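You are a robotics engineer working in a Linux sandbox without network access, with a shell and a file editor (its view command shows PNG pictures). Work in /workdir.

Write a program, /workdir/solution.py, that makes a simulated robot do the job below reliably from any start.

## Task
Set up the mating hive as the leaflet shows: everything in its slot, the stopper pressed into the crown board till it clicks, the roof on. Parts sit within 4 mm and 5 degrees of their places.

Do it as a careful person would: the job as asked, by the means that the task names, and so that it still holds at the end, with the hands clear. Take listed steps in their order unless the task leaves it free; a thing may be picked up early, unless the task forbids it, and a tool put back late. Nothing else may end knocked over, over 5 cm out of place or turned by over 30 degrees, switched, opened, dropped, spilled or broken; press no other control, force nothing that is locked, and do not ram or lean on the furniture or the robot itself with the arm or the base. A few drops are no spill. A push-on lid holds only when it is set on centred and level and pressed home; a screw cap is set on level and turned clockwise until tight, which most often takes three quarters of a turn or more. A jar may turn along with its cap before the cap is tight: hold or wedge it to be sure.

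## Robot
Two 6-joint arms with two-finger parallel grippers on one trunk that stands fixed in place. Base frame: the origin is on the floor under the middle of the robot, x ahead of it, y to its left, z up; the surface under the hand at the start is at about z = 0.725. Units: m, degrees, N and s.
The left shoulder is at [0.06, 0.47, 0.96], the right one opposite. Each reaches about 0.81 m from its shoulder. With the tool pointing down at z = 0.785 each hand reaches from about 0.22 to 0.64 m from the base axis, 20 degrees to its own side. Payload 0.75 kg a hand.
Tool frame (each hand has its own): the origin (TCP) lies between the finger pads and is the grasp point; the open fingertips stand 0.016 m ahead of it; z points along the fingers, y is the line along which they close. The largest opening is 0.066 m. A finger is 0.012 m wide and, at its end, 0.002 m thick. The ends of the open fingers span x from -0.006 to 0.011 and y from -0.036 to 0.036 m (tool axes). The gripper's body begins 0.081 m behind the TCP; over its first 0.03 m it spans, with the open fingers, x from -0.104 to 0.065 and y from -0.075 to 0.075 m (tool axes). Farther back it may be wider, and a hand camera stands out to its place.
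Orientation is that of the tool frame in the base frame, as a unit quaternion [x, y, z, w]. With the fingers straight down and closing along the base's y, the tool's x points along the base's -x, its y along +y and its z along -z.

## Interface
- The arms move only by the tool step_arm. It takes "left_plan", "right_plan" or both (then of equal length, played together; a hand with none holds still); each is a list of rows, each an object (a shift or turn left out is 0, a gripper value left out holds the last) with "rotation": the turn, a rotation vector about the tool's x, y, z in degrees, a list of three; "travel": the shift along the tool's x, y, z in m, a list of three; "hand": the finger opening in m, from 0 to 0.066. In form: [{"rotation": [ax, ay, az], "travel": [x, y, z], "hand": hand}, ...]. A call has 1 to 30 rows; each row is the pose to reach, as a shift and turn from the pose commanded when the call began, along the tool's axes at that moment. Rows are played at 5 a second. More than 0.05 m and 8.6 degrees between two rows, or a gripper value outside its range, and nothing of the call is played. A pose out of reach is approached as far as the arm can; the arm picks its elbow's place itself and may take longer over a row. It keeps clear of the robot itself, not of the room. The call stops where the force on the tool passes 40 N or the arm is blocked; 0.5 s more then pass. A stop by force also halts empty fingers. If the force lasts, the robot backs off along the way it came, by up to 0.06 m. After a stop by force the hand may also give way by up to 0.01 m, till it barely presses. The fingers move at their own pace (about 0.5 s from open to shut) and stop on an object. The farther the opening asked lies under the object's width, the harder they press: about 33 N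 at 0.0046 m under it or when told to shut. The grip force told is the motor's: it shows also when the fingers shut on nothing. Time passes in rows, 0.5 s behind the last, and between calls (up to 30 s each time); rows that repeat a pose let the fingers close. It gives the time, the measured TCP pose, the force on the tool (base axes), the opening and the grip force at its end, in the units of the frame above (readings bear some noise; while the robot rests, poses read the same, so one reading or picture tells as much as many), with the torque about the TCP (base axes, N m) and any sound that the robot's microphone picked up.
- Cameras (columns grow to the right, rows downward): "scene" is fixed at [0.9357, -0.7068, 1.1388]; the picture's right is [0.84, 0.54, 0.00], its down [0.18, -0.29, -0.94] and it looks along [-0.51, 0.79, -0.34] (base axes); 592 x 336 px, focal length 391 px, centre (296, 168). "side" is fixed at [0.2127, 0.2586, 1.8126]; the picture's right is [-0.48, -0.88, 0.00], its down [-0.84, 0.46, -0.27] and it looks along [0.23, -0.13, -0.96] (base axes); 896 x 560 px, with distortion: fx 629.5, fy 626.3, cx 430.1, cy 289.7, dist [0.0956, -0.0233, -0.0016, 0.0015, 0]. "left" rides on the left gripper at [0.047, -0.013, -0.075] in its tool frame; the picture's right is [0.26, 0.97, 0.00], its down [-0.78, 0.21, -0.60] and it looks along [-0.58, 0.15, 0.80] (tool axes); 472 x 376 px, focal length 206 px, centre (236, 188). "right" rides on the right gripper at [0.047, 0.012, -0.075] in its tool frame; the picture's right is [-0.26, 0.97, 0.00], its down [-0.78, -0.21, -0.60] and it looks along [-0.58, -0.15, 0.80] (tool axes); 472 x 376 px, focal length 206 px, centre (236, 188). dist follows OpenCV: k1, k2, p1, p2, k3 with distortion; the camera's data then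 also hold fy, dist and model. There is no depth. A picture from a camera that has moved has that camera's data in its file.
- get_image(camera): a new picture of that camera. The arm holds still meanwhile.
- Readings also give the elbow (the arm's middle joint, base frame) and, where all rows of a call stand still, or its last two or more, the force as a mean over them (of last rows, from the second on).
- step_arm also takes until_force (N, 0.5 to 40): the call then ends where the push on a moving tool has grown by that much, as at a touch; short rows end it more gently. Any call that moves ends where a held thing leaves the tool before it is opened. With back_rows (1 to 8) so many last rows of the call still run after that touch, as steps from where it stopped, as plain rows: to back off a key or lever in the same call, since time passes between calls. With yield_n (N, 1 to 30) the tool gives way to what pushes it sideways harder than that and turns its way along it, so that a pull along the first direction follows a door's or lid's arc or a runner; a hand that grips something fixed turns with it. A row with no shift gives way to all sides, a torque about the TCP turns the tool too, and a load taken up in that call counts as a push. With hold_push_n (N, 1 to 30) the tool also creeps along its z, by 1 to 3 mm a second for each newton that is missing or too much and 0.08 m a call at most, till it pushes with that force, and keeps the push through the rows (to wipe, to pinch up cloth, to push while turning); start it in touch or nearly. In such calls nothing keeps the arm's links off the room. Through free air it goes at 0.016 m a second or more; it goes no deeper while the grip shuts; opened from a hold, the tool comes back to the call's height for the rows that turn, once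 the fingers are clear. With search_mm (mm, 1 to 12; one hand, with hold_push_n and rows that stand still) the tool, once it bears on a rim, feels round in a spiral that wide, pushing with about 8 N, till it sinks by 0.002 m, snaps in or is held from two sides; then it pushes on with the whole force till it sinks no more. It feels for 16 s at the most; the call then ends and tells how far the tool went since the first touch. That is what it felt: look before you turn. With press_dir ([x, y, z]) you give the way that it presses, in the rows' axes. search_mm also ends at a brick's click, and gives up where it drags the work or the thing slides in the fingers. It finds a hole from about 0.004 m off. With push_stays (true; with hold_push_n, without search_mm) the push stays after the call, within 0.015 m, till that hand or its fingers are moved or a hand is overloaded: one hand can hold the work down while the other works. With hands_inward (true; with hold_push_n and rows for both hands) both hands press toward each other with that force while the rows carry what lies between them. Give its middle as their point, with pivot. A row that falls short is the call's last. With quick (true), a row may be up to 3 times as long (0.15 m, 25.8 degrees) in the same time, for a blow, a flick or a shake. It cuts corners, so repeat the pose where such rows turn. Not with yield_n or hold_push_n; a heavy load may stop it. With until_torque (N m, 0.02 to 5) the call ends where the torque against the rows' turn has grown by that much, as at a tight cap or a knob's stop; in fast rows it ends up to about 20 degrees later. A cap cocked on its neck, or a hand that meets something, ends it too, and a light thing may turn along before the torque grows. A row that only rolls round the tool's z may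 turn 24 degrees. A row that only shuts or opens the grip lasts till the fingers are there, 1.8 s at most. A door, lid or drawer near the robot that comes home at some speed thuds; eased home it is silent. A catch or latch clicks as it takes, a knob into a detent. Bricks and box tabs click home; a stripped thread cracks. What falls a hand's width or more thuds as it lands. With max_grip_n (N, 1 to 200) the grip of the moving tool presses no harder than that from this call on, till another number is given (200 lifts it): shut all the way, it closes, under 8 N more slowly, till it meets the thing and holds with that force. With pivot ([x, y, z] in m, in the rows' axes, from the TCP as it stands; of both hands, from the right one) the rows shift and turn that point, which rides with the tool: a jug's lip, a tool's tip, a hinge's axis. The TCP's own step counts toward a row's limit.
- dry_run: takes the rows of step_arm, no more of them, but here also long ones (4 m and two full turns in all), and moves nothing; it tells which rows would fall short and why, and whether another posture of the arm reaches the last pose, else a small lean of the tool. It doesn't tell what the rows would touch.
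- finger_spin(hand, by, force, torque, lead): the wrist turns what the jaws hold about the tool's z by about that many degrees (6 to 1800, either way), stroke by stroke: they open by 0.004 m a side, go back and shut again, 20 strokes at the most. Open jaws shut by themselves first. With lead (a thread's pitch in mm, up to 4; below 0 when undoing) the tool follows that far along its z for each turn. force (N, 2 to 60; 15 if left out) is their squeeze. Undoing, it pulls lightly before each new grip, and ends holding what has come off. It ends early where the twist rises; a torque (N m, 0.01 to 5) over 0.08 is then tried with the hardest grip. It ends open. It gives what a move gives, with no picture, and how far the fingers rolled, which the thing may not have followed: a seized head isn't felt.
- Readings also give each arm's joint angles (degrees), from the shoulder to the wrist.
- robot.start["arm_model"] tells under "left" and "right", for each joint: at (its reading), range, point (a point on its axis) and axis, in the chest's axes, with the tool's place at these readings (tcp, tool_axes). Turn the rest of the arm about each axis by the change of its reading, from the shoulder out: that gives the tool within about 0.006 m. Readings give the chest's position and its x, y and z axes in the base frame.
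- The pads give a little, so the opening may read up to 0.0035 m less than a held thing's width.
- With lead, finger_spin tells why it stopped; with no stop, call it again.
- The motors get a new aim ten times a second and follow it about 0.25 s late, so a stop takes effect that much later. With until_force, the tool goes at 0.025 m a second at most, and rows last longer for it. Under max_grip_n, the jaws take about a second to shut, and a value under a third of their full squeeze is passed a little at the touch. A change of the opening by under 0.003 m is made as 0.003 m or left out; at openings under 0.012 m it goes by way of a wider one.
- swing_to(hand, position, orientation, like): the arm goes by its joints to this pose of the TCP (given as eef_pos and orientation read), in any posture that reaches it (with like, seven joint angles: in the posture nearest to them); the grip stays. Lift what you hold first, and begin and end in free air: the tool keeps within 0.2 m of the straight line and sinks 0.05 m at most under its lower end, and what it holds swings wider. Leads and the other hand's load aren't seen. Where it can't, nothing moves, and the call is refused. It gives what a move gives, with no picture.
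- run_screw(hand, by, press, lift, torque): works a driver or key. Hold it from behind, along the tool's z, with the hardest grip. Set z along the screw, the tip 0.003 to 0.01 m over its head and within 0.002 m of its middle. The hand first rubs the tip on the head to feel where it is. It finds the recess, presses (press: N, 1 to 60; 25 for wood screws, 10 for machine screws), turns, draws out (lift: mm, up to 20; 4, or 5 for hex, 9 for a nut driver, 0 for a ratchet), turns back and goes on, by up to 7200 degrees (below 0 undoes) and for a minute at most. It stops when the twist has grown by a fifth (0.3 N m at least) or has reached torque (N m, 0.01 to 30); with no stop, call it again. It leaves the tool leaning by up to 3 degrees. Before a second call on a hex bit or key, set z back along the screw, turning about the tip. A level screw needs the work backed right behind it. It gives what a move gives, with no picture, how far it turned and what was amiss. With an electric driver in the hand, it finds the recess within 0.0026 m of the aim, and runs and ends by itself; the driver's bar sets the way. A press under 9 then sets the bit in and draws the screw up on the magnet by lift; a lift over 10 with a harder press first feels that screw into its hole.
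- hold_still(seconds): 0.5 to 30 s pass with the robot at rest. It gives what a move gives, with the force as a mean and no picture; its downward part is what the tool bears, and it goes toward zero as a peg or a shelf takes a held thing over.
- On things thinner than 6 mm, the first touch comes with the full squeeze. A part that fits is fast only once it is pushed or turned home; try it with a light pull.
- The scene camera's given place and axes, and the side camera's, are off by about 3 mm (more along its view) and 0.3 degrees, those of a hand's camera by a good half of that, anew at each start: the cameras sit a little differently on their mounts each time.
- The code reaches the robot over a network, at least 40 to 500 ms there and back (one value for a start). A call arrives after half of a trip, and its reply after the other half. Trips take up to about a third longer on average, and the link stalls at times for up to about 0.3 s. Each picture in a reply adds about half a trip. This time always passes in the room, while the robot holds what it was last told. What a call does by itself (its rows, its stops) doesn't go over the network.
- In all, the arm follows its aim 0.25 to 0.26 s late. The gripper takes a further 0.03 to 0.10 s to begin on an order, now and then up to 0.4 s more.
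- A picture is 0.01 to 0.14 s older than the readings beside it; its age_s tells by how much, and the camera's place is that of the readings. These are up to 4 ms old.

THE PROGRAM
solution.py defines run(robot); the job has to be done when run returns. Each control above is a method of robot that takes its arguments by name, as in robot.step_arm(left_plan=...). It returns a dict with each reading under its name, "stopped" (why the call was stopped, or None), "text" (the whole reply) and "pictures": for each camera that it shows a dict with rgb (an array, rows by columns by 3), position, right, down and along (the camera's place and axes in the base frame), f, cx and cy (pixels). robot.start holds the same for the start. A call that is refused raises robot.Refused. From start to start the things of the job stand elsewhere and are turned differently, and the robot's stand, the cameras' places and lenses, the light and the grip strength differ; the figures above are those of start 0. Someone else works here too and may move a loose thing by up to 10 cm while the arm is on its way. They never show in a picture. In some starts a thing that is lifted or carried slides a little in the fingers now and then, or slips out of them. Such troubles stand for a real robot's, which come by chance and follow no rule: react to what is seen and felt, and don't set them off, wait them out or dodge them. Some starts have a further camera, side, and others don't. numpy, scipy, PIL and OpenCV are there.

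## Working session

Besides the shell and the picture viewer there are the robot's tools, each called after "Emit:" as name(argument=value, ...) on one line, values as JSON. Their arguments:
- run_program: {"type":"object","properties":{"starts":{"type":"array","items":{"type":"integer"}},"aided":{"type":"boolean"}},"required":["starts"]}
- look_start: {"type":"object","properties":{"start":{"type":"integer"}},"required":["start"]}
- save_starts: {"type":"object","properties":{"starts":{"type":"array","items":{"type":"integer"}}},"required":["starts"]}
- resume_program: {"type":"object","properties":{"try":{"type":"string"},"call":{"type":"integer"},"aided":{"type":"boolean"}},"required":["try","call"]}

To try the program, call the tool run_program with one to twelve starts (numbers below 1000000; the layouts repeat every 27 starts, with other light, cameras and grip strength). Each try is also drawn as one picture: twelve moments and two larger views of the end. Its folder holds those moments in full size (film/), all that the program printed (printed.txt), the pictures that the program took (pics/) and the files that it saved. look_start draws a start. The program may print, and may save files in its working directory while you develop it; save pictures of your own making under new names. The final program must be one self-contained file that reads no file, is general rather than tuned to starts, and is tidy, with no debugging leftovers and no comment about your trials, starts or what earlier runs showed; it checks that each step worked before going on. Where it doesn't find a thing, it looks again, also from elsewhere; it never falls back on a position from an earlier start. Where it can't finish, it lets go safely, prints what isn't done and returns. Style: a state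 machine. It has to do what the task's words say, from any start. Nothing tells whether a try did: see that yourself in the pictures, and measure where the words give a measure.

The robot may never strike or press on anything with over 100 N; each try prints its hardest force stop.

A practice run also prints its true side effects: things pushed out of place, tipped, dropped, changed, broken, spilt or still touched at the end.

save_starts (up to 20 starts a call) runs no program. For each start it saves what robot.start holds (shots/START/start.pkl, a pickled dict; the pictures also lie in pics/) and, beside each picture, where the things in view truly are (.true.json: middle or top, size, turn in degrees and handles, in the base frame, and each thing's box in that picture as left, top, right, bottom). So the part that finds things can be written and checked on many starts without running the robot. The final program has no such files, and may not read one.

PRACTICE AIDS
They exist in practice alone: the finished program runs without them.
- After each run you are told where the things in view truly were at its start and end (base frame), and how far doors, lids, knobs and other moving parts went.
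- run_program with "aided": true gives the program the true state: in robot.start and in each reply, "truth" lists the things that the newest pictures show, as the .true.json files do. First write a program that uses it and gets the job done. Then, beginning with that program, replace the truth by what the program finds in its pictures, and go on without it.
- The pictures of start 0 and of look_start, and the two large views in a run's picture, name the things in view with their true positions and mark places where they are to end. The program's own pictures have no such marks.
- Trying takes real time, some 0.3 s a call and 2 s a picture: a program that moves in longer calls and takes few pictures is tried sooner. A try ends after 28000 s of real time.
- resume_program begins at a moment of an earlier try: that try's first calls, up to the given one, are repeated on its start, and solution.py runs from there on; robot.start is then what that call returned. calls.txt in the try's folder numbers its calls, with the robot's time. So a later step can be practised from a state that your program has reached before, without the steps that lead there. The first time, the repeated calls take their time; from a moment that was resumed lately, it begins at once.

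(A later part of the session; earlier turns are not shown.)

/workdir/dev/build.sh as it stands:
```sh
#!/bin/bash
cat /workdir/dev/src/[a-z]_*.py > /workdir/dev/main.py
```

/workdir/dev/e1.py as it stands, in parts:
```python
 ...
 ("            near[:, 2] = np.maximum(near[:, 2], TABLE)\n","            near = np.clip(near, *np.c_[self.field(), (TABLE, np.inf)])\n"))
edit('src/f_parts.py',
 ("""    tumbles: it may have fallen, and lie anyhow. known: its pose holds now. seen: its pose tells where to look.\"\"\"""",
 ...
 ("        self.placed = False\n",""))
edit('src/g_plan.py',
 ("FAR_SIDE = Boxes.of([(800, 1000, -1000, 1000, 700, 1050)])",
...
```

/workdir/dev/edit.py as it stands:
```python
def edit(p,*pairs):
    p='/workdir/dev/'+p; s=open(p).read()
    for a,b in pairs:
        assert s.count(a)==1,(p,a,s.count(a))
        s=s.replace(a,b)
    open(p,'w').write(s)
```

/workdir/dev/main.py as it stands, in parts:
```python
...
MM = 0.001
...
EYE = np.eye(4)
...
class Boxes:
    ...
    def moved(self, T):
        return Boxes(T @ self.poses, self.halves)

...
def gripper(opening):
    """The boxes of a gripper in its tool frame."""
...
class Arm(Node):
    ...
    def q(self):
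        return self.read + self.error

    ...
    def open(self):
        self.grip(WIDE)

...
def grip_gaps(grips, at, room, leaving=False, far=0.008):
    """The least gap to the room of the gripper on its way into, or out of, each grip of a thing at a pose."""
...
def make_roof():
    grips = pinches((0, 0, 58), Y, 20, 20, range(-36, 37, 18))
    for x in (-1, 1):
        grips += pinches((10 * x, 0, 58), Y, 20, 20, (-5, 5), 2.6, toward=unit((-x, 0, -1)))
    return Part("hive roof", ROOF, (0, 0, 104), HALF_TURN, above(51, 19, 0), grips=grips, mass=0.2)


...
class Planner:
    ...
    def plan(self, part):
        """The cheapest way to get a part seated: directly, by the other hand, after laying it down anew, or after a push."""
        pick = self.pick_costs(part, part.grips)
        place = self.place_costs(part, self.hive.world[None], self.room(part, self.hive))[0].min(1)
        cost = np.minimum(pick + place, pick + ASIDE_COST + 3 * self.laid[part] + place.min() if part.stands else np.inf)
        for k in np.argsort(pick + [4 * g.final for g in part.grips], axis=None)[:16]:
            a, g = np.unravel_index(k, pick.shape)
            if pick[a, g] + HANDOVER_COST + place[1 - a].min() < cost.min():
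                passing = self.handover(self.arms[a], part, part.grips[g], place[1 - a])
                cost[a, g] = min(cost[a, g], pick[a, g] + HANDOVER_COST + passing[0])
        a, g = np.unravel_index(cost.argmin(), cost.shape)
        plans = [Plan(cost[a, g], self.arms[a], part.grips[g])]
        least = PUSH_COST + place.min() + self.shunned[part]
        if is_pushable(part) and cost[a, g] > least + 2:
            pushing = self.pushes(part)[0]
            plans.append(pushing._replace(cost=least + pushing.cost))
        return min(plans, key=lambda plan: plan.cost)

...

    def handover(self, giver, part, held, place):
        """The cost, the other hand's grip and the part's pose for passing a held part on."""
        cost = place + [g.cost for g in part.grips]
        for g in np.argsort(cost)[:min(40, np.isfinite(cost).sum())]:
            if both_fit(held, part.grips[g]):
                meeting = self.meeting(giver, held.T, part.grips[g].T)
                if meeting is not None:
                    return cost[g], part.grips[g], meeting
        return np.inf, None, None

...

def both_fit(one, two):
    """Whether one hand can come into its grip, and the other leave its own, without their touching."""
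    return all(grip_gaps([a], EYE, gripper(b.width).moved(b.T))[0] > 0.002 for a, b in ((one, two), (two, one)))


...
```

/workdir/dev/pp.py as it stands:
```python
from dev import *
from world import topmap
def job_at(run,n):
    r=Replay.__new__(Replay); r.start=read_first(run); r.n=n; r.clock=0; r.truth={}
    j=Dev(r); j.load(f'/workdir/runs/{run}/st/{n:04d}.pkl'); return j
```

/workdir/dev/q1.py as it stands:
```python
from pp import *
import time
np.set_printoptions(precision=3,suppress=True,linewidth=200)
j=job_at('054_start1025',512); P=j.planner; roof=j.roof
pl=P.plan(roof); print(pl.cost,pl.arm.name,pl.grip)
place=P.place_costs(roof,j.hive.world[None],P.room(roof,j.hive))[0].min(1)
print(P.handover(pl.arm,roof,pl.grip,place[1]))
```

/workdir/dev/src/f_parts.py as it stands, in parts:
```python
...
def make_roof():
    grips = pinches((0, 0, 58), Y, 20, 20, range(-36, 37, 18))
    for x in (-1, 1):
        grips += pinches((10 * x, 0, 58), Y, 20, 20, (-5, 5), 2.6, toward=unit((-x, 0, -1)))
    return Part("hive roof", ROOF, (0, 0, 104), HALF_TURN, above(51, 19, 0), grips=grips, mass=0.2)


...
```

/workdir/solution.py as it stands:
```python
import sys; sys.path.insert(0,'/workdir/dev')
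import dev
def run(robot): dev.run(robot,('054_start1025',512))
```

```bash
cd /workdir/dev; head -42 ../runs/055_start1025/log.txt | cut -c1-200; tail -12 ../runs/055_start1025/log.txt | cut -c1-200;
```

```text
 512     0s ALL hive[ 6. -0.  0.] y-0 t0/0 roof[13. -9. -0.] y-1 t0/0 holder[ 5. -1.  0.] y-0 t0/0 board[ 6. -1.  0.] y-1 t0/0 feeder[ 6. -1.  1.] y+0 t0/0 holder[ 4. -0.  0.] y-0 t0/0 slide[ 6. -1.  
Taking the hive roof
 512     0s take left hive roof tilt 36 q [-11.  20. 136. -70.  38. -41.] w 20.0
 514  1119s match l roof 0.62/236  0.1s roof[ 8. -0. -0.] y-1 t0/0
 517  1124s match l roof 0.65/202  0.1s roof[ 9. -1. -0.] y-1 t0/0
 521  1133s    lower True [-0.7  0.4  0.1] miss 0.8 F [-1.8, 0.0, 2.6]
 522  1134s    width 19.6
 525  1139s match l roof 0.55/128  0.1s roof[ 9.  0. -1.] y+0 t0/0
Laying it where it is easier to take
 537  1166s match l roof 0.66/238  0.1s roof[ 9. -1. -0.] y-0 t0/0
Taking the hive roof
 537  1166s take left hive roof tilt 36 q [-16.  31. 112. -54.  46. -56.] w 20.0
 539  1169s match l roof 0.59/282  0.1s roof[ 9. -1. -0.] y+0 t0/0
 542  1174s match l roof 0.66/198  0.1s roof[ 9. -1. -0.] y+0 t0/0
 544  1180s    lower True [ 0.4 -0.3  0.5] miss 0.6 F [-3.7, 1.6, 1.4]
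 545  1182s    width 19.6
 548  1186s match l roof 0.69/126  0.1s roof[ 8. -1. -1.] y+0 t0/0
Laying it where it is easier to take
 558  1214s match l roof 0.69/291  0.1s roof[ 9. -3. -0.] y+0 t0/0
Taking the hive roof
 558  1214s take left hive roof tilt 36 q [-21.  52.  68.  -1.  96.  -2.] w 20.0
 560  1218s match l roof 0.70/275  0.1s roof[ 8. -3. -0.] y+0 t0/0
 563  1224s match l roof 0.72/195  0.1s roof[ 8. -3. -0.] y+0 t0/0
 565  1229s    lower True [ 0.6  0.  -0.3] miss 0.6 F [7.5, -3.2, -1.5]
 566  1230s    width 19.6
 569  1235s match l roof 0.71/125  0.1s roof[ 9. -3.  0.] y+0 t0/0
Laying it where it is easier to take
 579  1262s match l roof 0.68/245  0.1s roof[ 7. -1. -0.] y-0 t0/0
Taking the hive roof
 579  1262s take left hive roof tilt 36 q [-13.  37.  98. -48.  52. -63.] w 20.0
 581  1265s match l roof 0.64/234  0.1s roof[ 7. -1. -0.] y-0 t0/0
 584  1270s match l roof 0.70/195  0.1s roof[ 7. -1. -0.] y-0 t0/0
 588  1279s    lower True [-0.5  0.5 -0.4] miss 0.8 F [-0.9, -0.5, 1.4]
 589  1280s    width 19.6
 592  1285s match l roof 0.70/126  0.1s roof[ 7. -0. -2.] y-0 t1/0
Laying it where it is easier to take
 603  1317s match l roof 0.77/247  0.1s roof[ 6. -3. -0.] y+0 t0/0
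Taking the hive roof
 603  1317s take left hive roof tilt 36 q [-41.  38.  98.  32.  70.  39.] w 20.0
 606  1326s match l roof 0.72/234  0.1s roof[ 6. -3. -0.] y-0 t0/0
 609  1331s match l roof 0.79/198  0.1s roof[ 6. -3. -0.] y-0 t0/0
 613  1340s    lower True [0.  0.7 1.7] miss 0.9 F [0.8, -0.3, 1.4]
Laying it where it is easier to take
 791  1764s match l roof 0.71/252  0.1s roof[ 6. -1. -0.] y-1 t0/0
Taking the hive roof
 791  1764s take left hive roof tilt 36 q [-14.  32. 109. -68.  25. -79.] w 20.0
 793  1768s match l roof 0.62/280  0.1s roof[ 6. -1. -0.] y-1 t0/0
 796  1773s match l roof 0.74/198  0.1s roof[ 6. -1. -0.] y-1 t0/0
 799  1780s    lower True [-0.2 -0.4 -0.2] miss 0.5 F [-3.6, 0.9, 2.3]
 800  1782s    width 19.6
Not done: hive roof
   [803] stopped in row 8 (left hand): the held thing left the tool; the commanded pose is now the measured one
Trouble: the left arm was stopped (stopped in row 8 (left hand): the held thing left the tool; the commanded pose is now the measured one)
 803  1792s END placed ['slide', 'exclud', 'feeder', 'fr1', 'fr2', 'fr3', 'fr4', 'board', 'stoppe'] real 293s
```

```bash
cd /workdir/dev; cat > q7.py <<'E'
from pp import *
np.set_printoptions(precision=0,suppress=True,linewidth=200)
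def gap(a,b): return min(grip_gaps([a],EYE,gripper(b.width).moved(b.T),far=0.03)[0] for a,b in ((a,b),(b,a)))
G=make_roof().grips
for g in G: print('%5.0f %4.0f %2.0f'%(g.T[0,3]*1000,np.degrees(np.arcsin(g.T[0,2])),g.T[1,1]),np.array([gap(g,h) for h in G[10:]])*1000)
E
python q7.py
```

```text
   -1   36  1 [-73. -74. -68. -56.  -1.   1. -25. -46.]
    1   18  1 [-73. -73. -48. -51. -40. -20. -62. -66.]
    3    0  1 [-54. -62. -49. -36. -62. -54. -66. -66.]
    5  -18  1 [-17. -37. -23.  -8. -73. -72. -73. -73.]
    6  -36  1 [  2.  -1.   1.   2. -74. -73. -73. -80.]
    1  -36 -1 [-25. -46.  -1.   1. -68. -56. -73. -74.]
   -1  -18 -1 [-62. -66. -40. -20. -48. -51. -73. -73.]
   -3    0 -1 [-66. -66. -62. -54. -49. -36. -54. -62.]
   -5   18 -1 [-73. -73. -73. -72. -23.  -8. -17. -37.]
   -6   36 -1 [-73. -80. -74. -73.   1.   2.   2.  -1.]
  -13   50  1 [-80. -73. -75. -80.   5.   5.   5. -10.]
  -12   40  1 [-73. -80. -80. -63.   4.   5. -10. -30.]
  -16   40 -1 [-75. -80. -80. -73.   5.   5.   5.   4.]
  -17   50 -1 [-80. -63. -73. -80.   5.   5.   5.   5.]
   16  -40  1 [  5.   4.   5.   5. -80. -73. -75. -80.]
   17  -50  1 [  5.   5.   5.   5. -73. -80. -80. -63.]
   13  -50 -1 [  5. -10.   5.   5. -75. -80. -80. -73.]
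   12  -40 -1 [-10. -30.   4.   5. -80. -63. -73. -80.]
```

```bash
cd /workdir/dev; python - <<'E'
from edit import edit
edit('src/f_parts.py',('range(-36, 37, 18)','range(-32, 33, 16)'),('(10 * x, 0, 58), Y, 20, 20, (-5, 5), 2.6','(13 * x, 0, 58), Y, 20, 20, (-5, 5), 2.6'))
E
./build.sh; python q7.py | tail -9; python q1.py
```

```text
   -6   32 -1 [-73. -73. -73. -73.  -0.   3.   3.  -6.]
  -16   50  1 [-80. -73. -75. -80.   6.   6.   6.  -5.]
  -15   40  1 [-73. -80. -80. -63.   6.   5.  -5. -25.]
  -19   40 -1 [-75. -80. -80. -73.   6.   5.   6.   6.]
  -20   50 -1 [-80. -63. -73. -80.   5.   6.   6.   5.]
   19  -40  1 [  6.   6.   6.   5. -80. -73. -75. -80.]
   20  -50  1 [  6.   5.   5.   6. -73. -80. -80. -63.]
   16  -50 -1 [  6.  -5.   6.   6. -75. -80. -80. -73.]
   15  -40 -1 [ -5. -25.   6.   5. -80. -63. -73. -80.]
9.118024691358025 left Grip(T=array([[-0.848,  0.   ,  0.53 , -0.001],
       [ 0.   ,  1.   ,  0.   ,  0.   ],
       [-0.53 ,  0.   , -0.848,  0.065],
       [ 0.   ,  0.   ,  0.   ,  1.   ]]), width=0.02, opening=0.04, cost=0.505679012345679, final=True)
(np.float64(2.612345679012346), Grip(T=array([[-0.643,  0.   , -0.766,  0.02 ],
       [ 0.   ,  1.   ,  0.   ,  0.   ],
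       [ 0.766,  0.   , -0.643,  0.06 ],
       [ 0.   ,  0.   ,  0.   ,  1.   ]]), width=0.02, opening=0.04, cost=2.612345679012346, final=True), array([[ 0.054,  0.993, -0.104,  0.322],
       [-0.996,  0.061,  0.061,  0.035],
       [ 0.067,  0.1  ,  0.993,  0.953],
       [ 0.   ,  0.   ,  0.   ,  1.   ]]))
```

Emit:
resume_program(try="054_start1025", call=512, aided=true)

```text
start 1025: the program ran to its end; ended at 1620 s after 222 calls; force stops 0; side effects: none; picture: runs/056_start1025/film.png
truly, at the start (base frame, m): mating hive middle [0.496, -0.024, 0.784], turned 88.0 degrees; fondant feeder middle [0.312, 0.008, 0.773], turned -32.0 degrees; comb frame middle [0.523, -0.186, 0.781], turned -88.0 degrees; comb frame middle [0.525, -0.23, 0.781], turned -88.0 degrees; comb frame middle [0.526, -0.274, 0.781], turned -88.0 degrees; comb frame middle [0.528, -0.318, 0.781], turned -88.0 degrees; queen excluder middle [0.529, -0.358, 0.786], turned -88.0 degrees; entrance slide middle [0.584, -0.415, 0.73], turned 133.0 degrees; crown board middle [0.639, 0.326, 0.736], turned 92.0 degrees; hive roof middle [0.328, 0.301, 0.758], turned -87.0 degrees; stopper middle [0.384, -0.426, 0.736], turned 75.0 degrees; slide holder middle [0.36, -0.3, 0.741], turned 0.0 degrees; frame holder middle [0.526, -0.27, 0.738], turned -88.0 degrees
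truly, at the end (base frame, m): mating hive middle [0.46, -0.072, 0.784], turned -175.0 degrees; entrance slide middle [0.494, -0.002, 0.765], turned -175.0 degrees; crown board middle [0.461, -0.083, 0.848], turned 5.0 degrees; hive roof middle [0.46, -0.083, 0.862], turned -175.0 degrees; stopper middle [0.461, -0.083, 0.848], turned 118.0 degrees; slide holder middle [0.36, -0.3, 0.741], turned 0.0 degrees; frame holder middle [0.526, -0.27, 0.738], turned -88.0 degrees
Trouble: the left arm was stopped (stopped in row 9 (left hand): the h x1; The hive is set up x1 |  734  1620s END placed ['slide', 'exclud', 'feeder', 'fr1', 'fr2', 'fr3', 'fr4', 'board', 'stoppe', 'roof'] real 234s
```

```bash
cd /workdir/dev; head -42 ../runs/056_start1025/log.txt | cut -c1-200
```

```text
 512     0s ALL hive[ 6. -0.  0.] y-0 t0/0 roof[13. -9. -0.] y-1 t0/0 holder[ 5. -1.  0.] y-0 t0/0 board[ 6. -1.  0.] y-1 t0/0 holder[ 4. -0.  0.] y-0 t0/0 slide[ 6. -1.  0.] y-0 t0/3 stoppe[ 6. -0.  
Taking the hive roof
 512     0s take left hive roof tilt 32 q [ -45.   31.  108.   23.   67. -151.] w 20.0
 514  1119s match l roof 0.74/197  0.1s roof[ 8.  2. -0.] y-1 t0/0
 517  1124s match l roof 0.68/188  0.1s roof[ 7.  1. -0.] y-1 t0/0
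 519  1129s    lower True [-0.6 -0.  -0. ] miss 0.6 F [-0.4, -1.0, 0.9]
 520  1131s    width 19.6
 523  1136s match l roof 0.54/125  0.1s roof[ 7.  1. -1.] y-1 t0/0
Laying it where it is easier to take
 533  1158s match l roof 0.78/217  0.1s roof[ 7.  1. -0.] y+0 t0/0
Taking the hive roof
 533  1158s take left hive roof tilt 32 q [ -44.   41.   87.   26.   74. -139.] w 20.0
 536  1168s match l roof 0.79/207  0.1s roof[ 7.  1. -0.] y+0 t0/0
 539  1173s match l roof 0.79/181  0.1s roof[ 7.  1. -0.] y+0 t0/0
 541  1178s    lower True [-0.   0.1 -0.6] miss 0.3 F [0.3, -0.7, 1.0]
 542  1180s    width 19.6
 545  1184s match l roof 0.62/122  0.1s roof[ 7.  1. -2.] y-1 t0/0
Laying it where it is easier to take
 555  1208s match l roof 0.80/213  0.1s roof[ 9. -0. -0.] y-0 t0/0
Taking the hive roof
 555  1208s take left hive roof tilt 32 q [-20.  45.  81. -23.  79. -36.] w 20.0
 557  1214s match l roof 0.61/267  0.1s roof[ 8. -0. -0.] y-0 t0/0
 560  1219s match l roof 0.68/244  0.1s roof[ 8. -0. -0.] y-0 t0/0
 564  1227s    lower True [-0.4 -0.4 -0.9] miss 0.8 F [-2.8, 1.2, 2.7]
 565  1229s    width 19.4
 568  1233s match l roof 0.70/123  0.1s roof[ 8. -1. -1.] y+0 t0/0
Laying it where it is easier to take
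 578  1258s match l roof 0.66/248  0.1s roof[ 7. -1. -0.] y-1 t0/0
Taking the hive roof
 578  1258s take left hive roof tilt 32 q [ -44.   43.   84.   16.   81. -155.] w 20.0
 580  1264s match l roof 0.78/213  0.1s roof[ 7. -1. -0.] y-1 t0/0
 583  1269s match l roof 0.75/182  0.1s roof[ 7. -1. -0.] y-1 t0/0
 589  1281s    lower True [-1.5  0.  -0.1] miss 1.5 F [3.7, -4.3, -2.7]
 590  1282s    width 19.6
 593  1287s match l roof 0.53/132  0.1s roof[ 7. -1. -1.] y-1 t0/0
Laying it where it is easier to take
 605  1328s match l roof 0.61/321  0.1s roof[ 6. -2. -0.] y-0 t0/0
Taking the hive roof
 605  1328s take left hive roof tilt 32 q [-15.  54.  61. -19.  91. 145.] w 20.0
 608  1337s match l roof 0.72/225  0.1s roof[ 6. -2. -0.] y-0 t0/0
 611  1342s match l roof 0.73/185  0.1s roof[ 6. -1. -0.] y-0 t0/0
 616  1352s    lower True [-0.7  0.6 -0.9] miss 1.1 F [1.1, -0.3, 5.0]
```

```bash
cd /workdir/dev; sed -n '/Passing/,$p' ../runs/056_start1025/log.txt | cut -c1-200; python - <<'E'
from edit import edit
edit('src/g_plan.py',
('passing = self.handover(self.arms[a], part, part.grips[g], place[1 - a])','passing = self.handover(self.arms[a], part, part.grips[g], place[1 - a], 4 * MM)'),
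('def handover(self, giver, part, held, place):','def handover(self, giver, part, held, place, gap=2 * MM):'),
('if both_fit(held, part.grips[g]):','if both_fit(held, part.grips[g], gap):'),
('''def both_fit(one, two):
    """Whether one hand can come into its grip, and the other leave its own, without their touching."""
    return all(grip_gaps([a], EYE, gripper(b.width).moved(b.T))[0] > 0.002 for''','''def both_fit(one, two, gap):
    """Whether one hand can come into its grip, and the other leave its own, with a gap between them."""
    return all(grip_gaps([a], EYE, gripper(b.width).moved(b.T))[0] > gap for'''))
E
./build.sh; cat > q8.py <<'E'
from pp import *
import main
B=main.both_fit
for p in sorted(glob.glob('/workdir/runs/05[234]*')):
    name=os.path.basename(p); L=open(p+'/log.txt').read().split('\n'); st=sorted(int(x[:4]) for x in os.listdir(p+'/st'))
    for i,l in enumerate(L):
        if l.startswith('Passing'):
            n=int(L[i+1].split()[0]); k=max(x for x in st if x<n); j=job_at(name,k); part=[q for q in j.parts if not q.placed][0]
            if isinstance(part.parent,Arm): continue
            out=[]
            for gap in (2,4):
                main.both_fit=lambda a,b,g:B(a,b,gap*MM); out.append(round(float(j.planner.plan(part).cost),1))
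            print(name,k,part.name,out,'<<<' if out[0]!=out[1] else '',flush=True)
E
python q8.py
```

```text
Passing it to the other hand
 690  1530s take right hive roof tilt 53 q [ 45.  23.  86.  58.  53. -75.] w 20.0
 693  1535s match rl roof 0.65/280  0.3s roof[ 7.  0. -0.] y-1 t9/9
 697  1541s match rl roof 0.65/255  0.3s roof[ 6.  0. -0.] y-1 t10/9
 702  1552s    lower True [-0.5 -0.5 -1.2] miss 0.8 F [4.2, 4.1, -0.5]
 705  1559s    width 19.6
 706  1559s match r roof 0.40/97  0.1s roof[ 7.  1. -1.] y-1 t10/10
 712  1574s match rl roof 0.64/340 hive 0.41/170 | off [ 1.  -0.1 46.4] [ 0.1 -0.9 -0.3]  0.6s roof[6. 0. 0.] y-1 t1/1 hive[ 5. -0.  0.] y-0 t0/0
 715  1582s    lower True [ 0.  -0.3 -1.5] miss 0.9 F [-0.6, 0.9, -1.3]
 717  1582s match rl roof 0.66/340 hive 0.53/85 | off [ 0.3 -0.1 16.7] [ 0.1 -0.1  0.1]  0.5s roof[ 6.  0. -1.] y-0 t0/0 hive[6. 0. 0.] y-0 t0/0
 722  1592s    lower True [-0.3 -0.2 -0.5] miss 0.6 F [-0.1, 0.1, 0.4]
 724  1592s match rl roof 0.67/326 hive 0.53/81 | off [ 0.5  0.3 -0.6] [ 0.  -0.1 -0. ]  0.5s roof[ 6. -0. -1.] y-0 t0/0 hive[6. 0. 0.] y-0 t0/0
 731  1605s match rl roof 0.68/442 hive 0.52/81 | off [ 0.5  0.3 -0.8] [ 0.  -0.1 -0. ]  0.5s roof[ 6. -0. -1.] y-0 t0/0 hive[ 6. -0.  0.] y-0 t0/0
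The hive is set up
 734  1620s END placed ['slide', 'exclud', 'feeder', 'fr1', 'fr2', 'fr3', 'fr4', 'board', 'stoppe', 'roof'] real 234s
052_start1001 30 entrance slide [6.9, 6.9] 
052_start1001 129 queen excluder [7.2, 7.2] 
052_start1001 327 comb frame 2 [7.1, 7.1] 
052_start1001 394 comb frame 3 [7.1, 7.1] 
052_start1001 468 comb frame 4 [8.1, 8.1] 
052_start1002 49 entrance slide [7.0, 7.0] 
052_start1003 110 entrance slide [6.1, 6.1] 
052_start1005 54 entrance slide [6.6, 6.6] 
052_start1006 41 entrance slide [6.2, 6.2] 
052_start1007 48 entrance slide [6.1, 6.1] 
052_start1007 290 comb frame 1 [8.6, 8.6] 
052_start1008 51 entrance slide [7.9, 7.9] 
052_start1008 392 comb frame 3 [7.1, 7.1] 
052_start1008 461 comb frame 4 [8.3, 8.3] 
052_start1009 139 queen excluder [8.5, 8.5] 
052_start1009 382 comb frame 2 [7.2, 7.2] 
052_start1010 68 entrance slide [7.5, 7.5] 
052_start1011 48 entrance slide [6.8, 6.8] 
052_start1012 51 entrance slide [7.7, 7.7] 
053_start1004 110 entrance slide [6.3, 6.3] 
053_start1004 443 comb frame 4 [8.3, 8.3] 
053_start1005 53 entrance slide [6.5, 6.5] 
053_start1013 46 entrance slide [6.4, 6.4] 
053_start1014 49 entrance slide [6.1, 6.1] 
053_start1015 49 entrance slide [7.6, 7.6] 
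053_start1015 327 comb frame 3 [7.0, 7.0] 
053_start1015 395 comb frame 4 [8.3, 8.3] 
053_start1016 28 entrance slide [6.1, 6.1] 
053_start1017 48 entrance slide [6.4, 6.4] 
053_start1018 48 entrance slide [6.3, 6.3] 
053_start1019 48 entrance slide [6.9, 6.9] 
053_start1020 56 entrance slide [8.0, 8.0] 
053_start1021 52 entrance slide [6.8, 6.8] 
053_start1021 351 comb frame 4 [8.3, 8.3] 
053_start1022 50 entrance slide [7.0, 7.0] 
054_start1023 56 entrance slide [6.4, 6.4] 
054_start1024 43 entrance slide [6.4, 6.4] 
054_start1025 54 entrance slide [6.7, 6.7] 
054_start1026 53 entrance slide [7.8, 7.8] 
054_start1027 61 entrance slide [6.8, 6.8] Traceback (most recent call last):
  File "/workdir/dev/q8.py", line 8, in <module>
    n=int(L[i+1].split()[0]); k=max(x for x in st if x<n); j=job_at(name,k); part=[q for q in j.parts if not q.placed][0]
ValueError: invalid literal for int() with base 10: '[41]'
```

```bash
cd /workdir/dev; ./build.sh; python lint.py | grep -v unused; cat stub.sh; wc -l main.py; ls /workdir/runs | tail -20
```

```text
long lines 0 lines 2407
#!/bin/bash
# stub.sh [run call]
if [ -n "$1" ]; then R="('$(basename /workdir/runs/$1*)',$2)"; else R=None; fi
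echo "import sys; sys.path.insert(0,'/workdir/dev')
import dev
def run(robot): dev.run(robot,$R)" > /workdir/solution.py
2407 main.py
053_start1017
053_start1018
053_start1019
053_start1020
053_start1021
053_start1022
054_start1023
054_start1024
054_start1025
054_start1026
054_start1027
054_start1028
054_start1029
054_start1030
054_start1031
054_start1032
054_start1033
054_start1034
055_start1025
056_start1025
```

```bash
cd /workdir/dev; ./stub.sh; cat /workdir/solution.py; cat dev.py | head -120
```

```text
import sys; sys.path.insert(0,'/workdir/dev')
import dev
def run(robot): dev.run(robot,None)
"""Development harness: logs, overlays, replay."""
import os
os.environ.setdefault('OMP_NUM_THREADS','1'); os.environ.setdefault('OPENBLAS_NUM_THREADS','1')
import sys, time, pickle, traceback, glob, re
sys.path.insert(0,'/workdir/dev')
import main
from main import *
from world import true_pose, NAMES
np.set_printoptions(precision=2,suppress=True,linewidth=200)
def _print(*a):
    print(*a)
    if isinstance(a[-1],ValueError): traceback.print_exc(file=sys.stdout)
main.print=_print
class Logged:
    def __init__(s,r):
        s.t0=time.time(); s.r=r; s.start=r.start; s.Refused=r.Refused; s.n=0; s.clock=0; s.truth={}; s.f=open('log.pkl','wb'); s.put('start',{},r.start)
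    def put(s,name,a,rep):
        pickle.dump((name,a,rep),s.f); s.f.flush()
        if isinstance(rep,dict):
            s.clock=rep.get('clock',s.clock)
            if name!='get_image': s.last=rep
            if rep.get('truth'): s.truth=rep['truth']
    def __getattr__(s,name):
        def f(**a):
            try: rep=getattr(s.r,name)(**a)
            except s.Refused as e: s.put(name,a,str(e)); raise
            s.n+=1; s.put(name,a,rep)
            if time.time()-s.t0>3000: raise TimeoutError('dev limit')
            if name!='get_image':
                extra=[l for l in rep['text'].split('\n') if l.strip() and not l.startswith(('clock','left_','right_','chest','left joints allow','right joints allow','stops so far'))]
                if extra: print('   [%d] %s'%(s.n,' | '.join(extra)[:400]))
            return rep
        return f
def read_log(run):
    f=open(f'/workdir/runs/{run}/log.pkl','rb'); out=[]
    while True:
        try: out.append(pickle.load(f))
        except EOFError: return out
def read_first(run): return pickle.load(open(f'/workdir/runs/{run}/log.pkl','rb'))[2]
class Replay:
    class Refused(Exception): pass
    def __init__(s,run): s.L=read_log(run); s.start=s.L[0][2]; s.i=0; s.n=0; s.clock=0; s.truth={}
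    def __getattr__(s,name):
        def f(**a):
            s.i+=1
            if s.i>=len(s.L): raise SystemExit('end of log')
            n,b,rep=s.L[s.i]
            if n!=name or set(a)!=set(b) and name!='get_image' or a.get('camera')!=b.get('camera'): raise SystemExit(f'diverged at {s.i}: {name} {list(a)} vs {n} {list(b)}')
            if isinstance(rep,str): raise s.Refused(rep)
            s.n+=1; s.clock=rep.get('clock',s.clock)
            if name!='get_image': s.last=rep
            if rep.get('truth'): s.truth=rep['truth']
            return rep
        return f
def overlay(job,pictures,things,tag,k=2):
    ims=[]; dots=[]
    for p in pictures[:4]:
        im=cv2.resize(p.rgb,None,fx=k,fy=k,interpolation=cv2.INTER_CUBIC)
        for t in things:
            o=Outline(p,t,list(dict.fromkeys(job.known()+[t])),900)
            if not len(o.points): continue
            score,at=o.profile(3.5,0.5); v=(score*np.exp(-0.5*at**2)).max(1)
            for u,x in zip((p.project(apply(t.world,o.points))+.5)*k-.5,v): im[int(round(u[1])),int(round(u[0]))]=(0,255,0) if x>.45 else (0,0,255) if x>.15 else (255,0,255)
        ims.append(im)
    os.makedirs('ov',exist_ok=True); cv2.imwrite(f'ov/{job.robot.n:04d}_{tag}.jpg',np.hstack(ims)[...,::-1],[1,92,cv2.IMWRITE_JPEG_SAMPLING_FACTOR,cv2.IMWRITE_JPEG_SAMPLING_FACTOR_444])
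def short(t): return t.name.replace('comb frame ','fr').split()[-1][:6]
def vs_truth(job,things):
    out=[]
    for t in things:
        c=[u for u in job.robot.truth or () if t.name.startswith(u['name'])]
        if c and t.name!='leaflet':
            u=min(c,key=lambda u:np.linalg.norm(u['centre']-t.centre())); T=t.world
            out.append('%s%s y%+.0f t%.0f/%.0f'%(short(t),((t.centre()-u['centre'])*1000).round(0),(math.degrees(math.atan2(T[1,0],T[0,0]))-u['yaw']+90)%180-90,math.degrees(math.acos(min(1,T[2,2]))),u['tilt']))
    return ' '.join(out)
class Dev(Job):
    def say(s,*a): print('%4d %5.0fs'%(s.robot.n,s.robot.clock),*a,flush=True)
    depth=0
    def match(s,pictures,things):
        if not s.depth: s.snap(pictures,things)
        t0=time.process_time(); s.depth+=1; lost=super().match(pictures,things); s.depth-=1
        if s.depth: return lost
        f=s.fit; txt=' '.join('%s %.2f/%.0f'%(short(t),f.share[t],f.due[t]) for t in f.things if f.due[t]>1)
        held=[t for t in things if t in s.parts and (isinstance(t.parent,Arm) or t.parent is s.hive) and s.hive in things and t is s.part]
        for t in held:
            g=min(t.goals,key=lambda g:angle_between(g,inv(s.hive.world)@t.world)); e=step_between(g,inv(s.hive.world)@t.world)
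            txt+=' | off %s %s'%((g[:3,:3]@e[:3]*1000).round(1),np.degrees(g[:3,:3]@e[3:]).round(1))
        s.say('match',''.join(p.camera.arm.name[0] for p in pictures),txt,'LOST '+str([t.name for t in lost]) if lost else '','%.1fs'%(time.process_time()-t0),vs_truth(s,things[:2]))
        overlay(s,pictures,things,'m'); return lost
    def case(s,thing,pictures):
        os.makedirs('cases',exist_ok=True)
        P=[(dict(rgb=p.rgb,f=p.f[0],cx=p.centre[0]+.5,cy=p.centre[1]+.5),s.arms.index(p.camera.arm),p.camera.read,p.hidden,p.truth) for p in pictures]
        pickle.dump((s.data(),s.things.index(thing),P),open('cases/%04d_%s.pkl'%(s.robot.n,short(thing)),'wb'))
    def spot(s,thing,pictures,*more,**kw):
        if thing.tumbles and len(pictures)>1: s.case(thing,pictures)
        t0=time.process_time(); ok=super().spot(thing,pictures,*more,**kw)
        if ok or len(pictures)>1: s.say('spot',thing.name,len(pictures),ok,'%.2f/%.0f'%(s.fit.share[thing],s.fit.due[thing]) if ok else '',thing.centre().round(3),'%.1fs'%(time.process_time()-t0),vs_truth(s,[thing]) if ok else '')
        if ok: overlay(s,list({p:0 for p,t in s.fit.pairs}),s.family(thing),'s'+short(thing))
        return ok
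    def lower(s,arm,T,points,*a):
        ok=super().lower(arm,T,points,*a)
        s.say('   lower',ok,((arm.T-T)[:3,3]*1000).round(1),'miss %.1f'%(arm.miss(T,points)*1000),'F',s.robot.last.get(arm.name+'_ft_force')); return ok
    def take(s,arm,thing,grip):
        T=thing.world@grip.T
        s.say('take',arm.name,thing.name,'tilt %.0f'%math.degrees(math.acos(np.clip(-T[2,2],-1,1))),'q',joints_for(arm.shoulder,T).round(0),'w %.1f'%(grip.width*1000)); super().take(arm,thing,grip); s.say('   width %.1f'%(arm.width*1000))
    def choose(s):
        if not getattr(s,'told',0): s.told=1; s.say('ALL',vs_truth(s,s.known()),[a.error for a in s.arms])
        s.dump(); return super().choose()
    def photo(s,arm):
        p=super().photo(arm); p.n=s.robot.n; p.truth=s.robot.truth; return p
    def snap(s,pictures,things):
        with open('snaps.pkl','ab') as f: pickle.dump(dict(s.data(),n=s.robot.n,pics=[p.n for p in pictures],things=[s.things.index(t) for t in things],part=s.part and s.things.index(s.part)),f)
    def dump(s): os.makedirs('st',exist_ok=True); pickle.dump(s.data(),open(f'st/{s.robot.n:04d}.pkl','wb'))
    def data(s):
        idx=lambda n:None if n is None else s.belief.nodes.index(n)
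        d={'nodes':[(idx(n.parent),n.state(),{k:getattr(n,k) for k in ('known','seen','tumbles','placed','bias','way','aim','aim_is_exact','opening','read','width') if hasattr(n,k)}) for n in s.belief.nodes],'cov':s.belief.cov,'stations':s.stations,'ground':s.planner.ground}
        return d
    def load(s,path):
        d=pickle.load(open(path,'rb')) if isinstance(path,str) else path; N=s.belief.nodes
        for n,(p,st,more) in zip(N,d['nodes']):
            n.parent=None if p is None else N[p]; n.__dict__.update(more); n.nudge(st,np.zeros(6))
```

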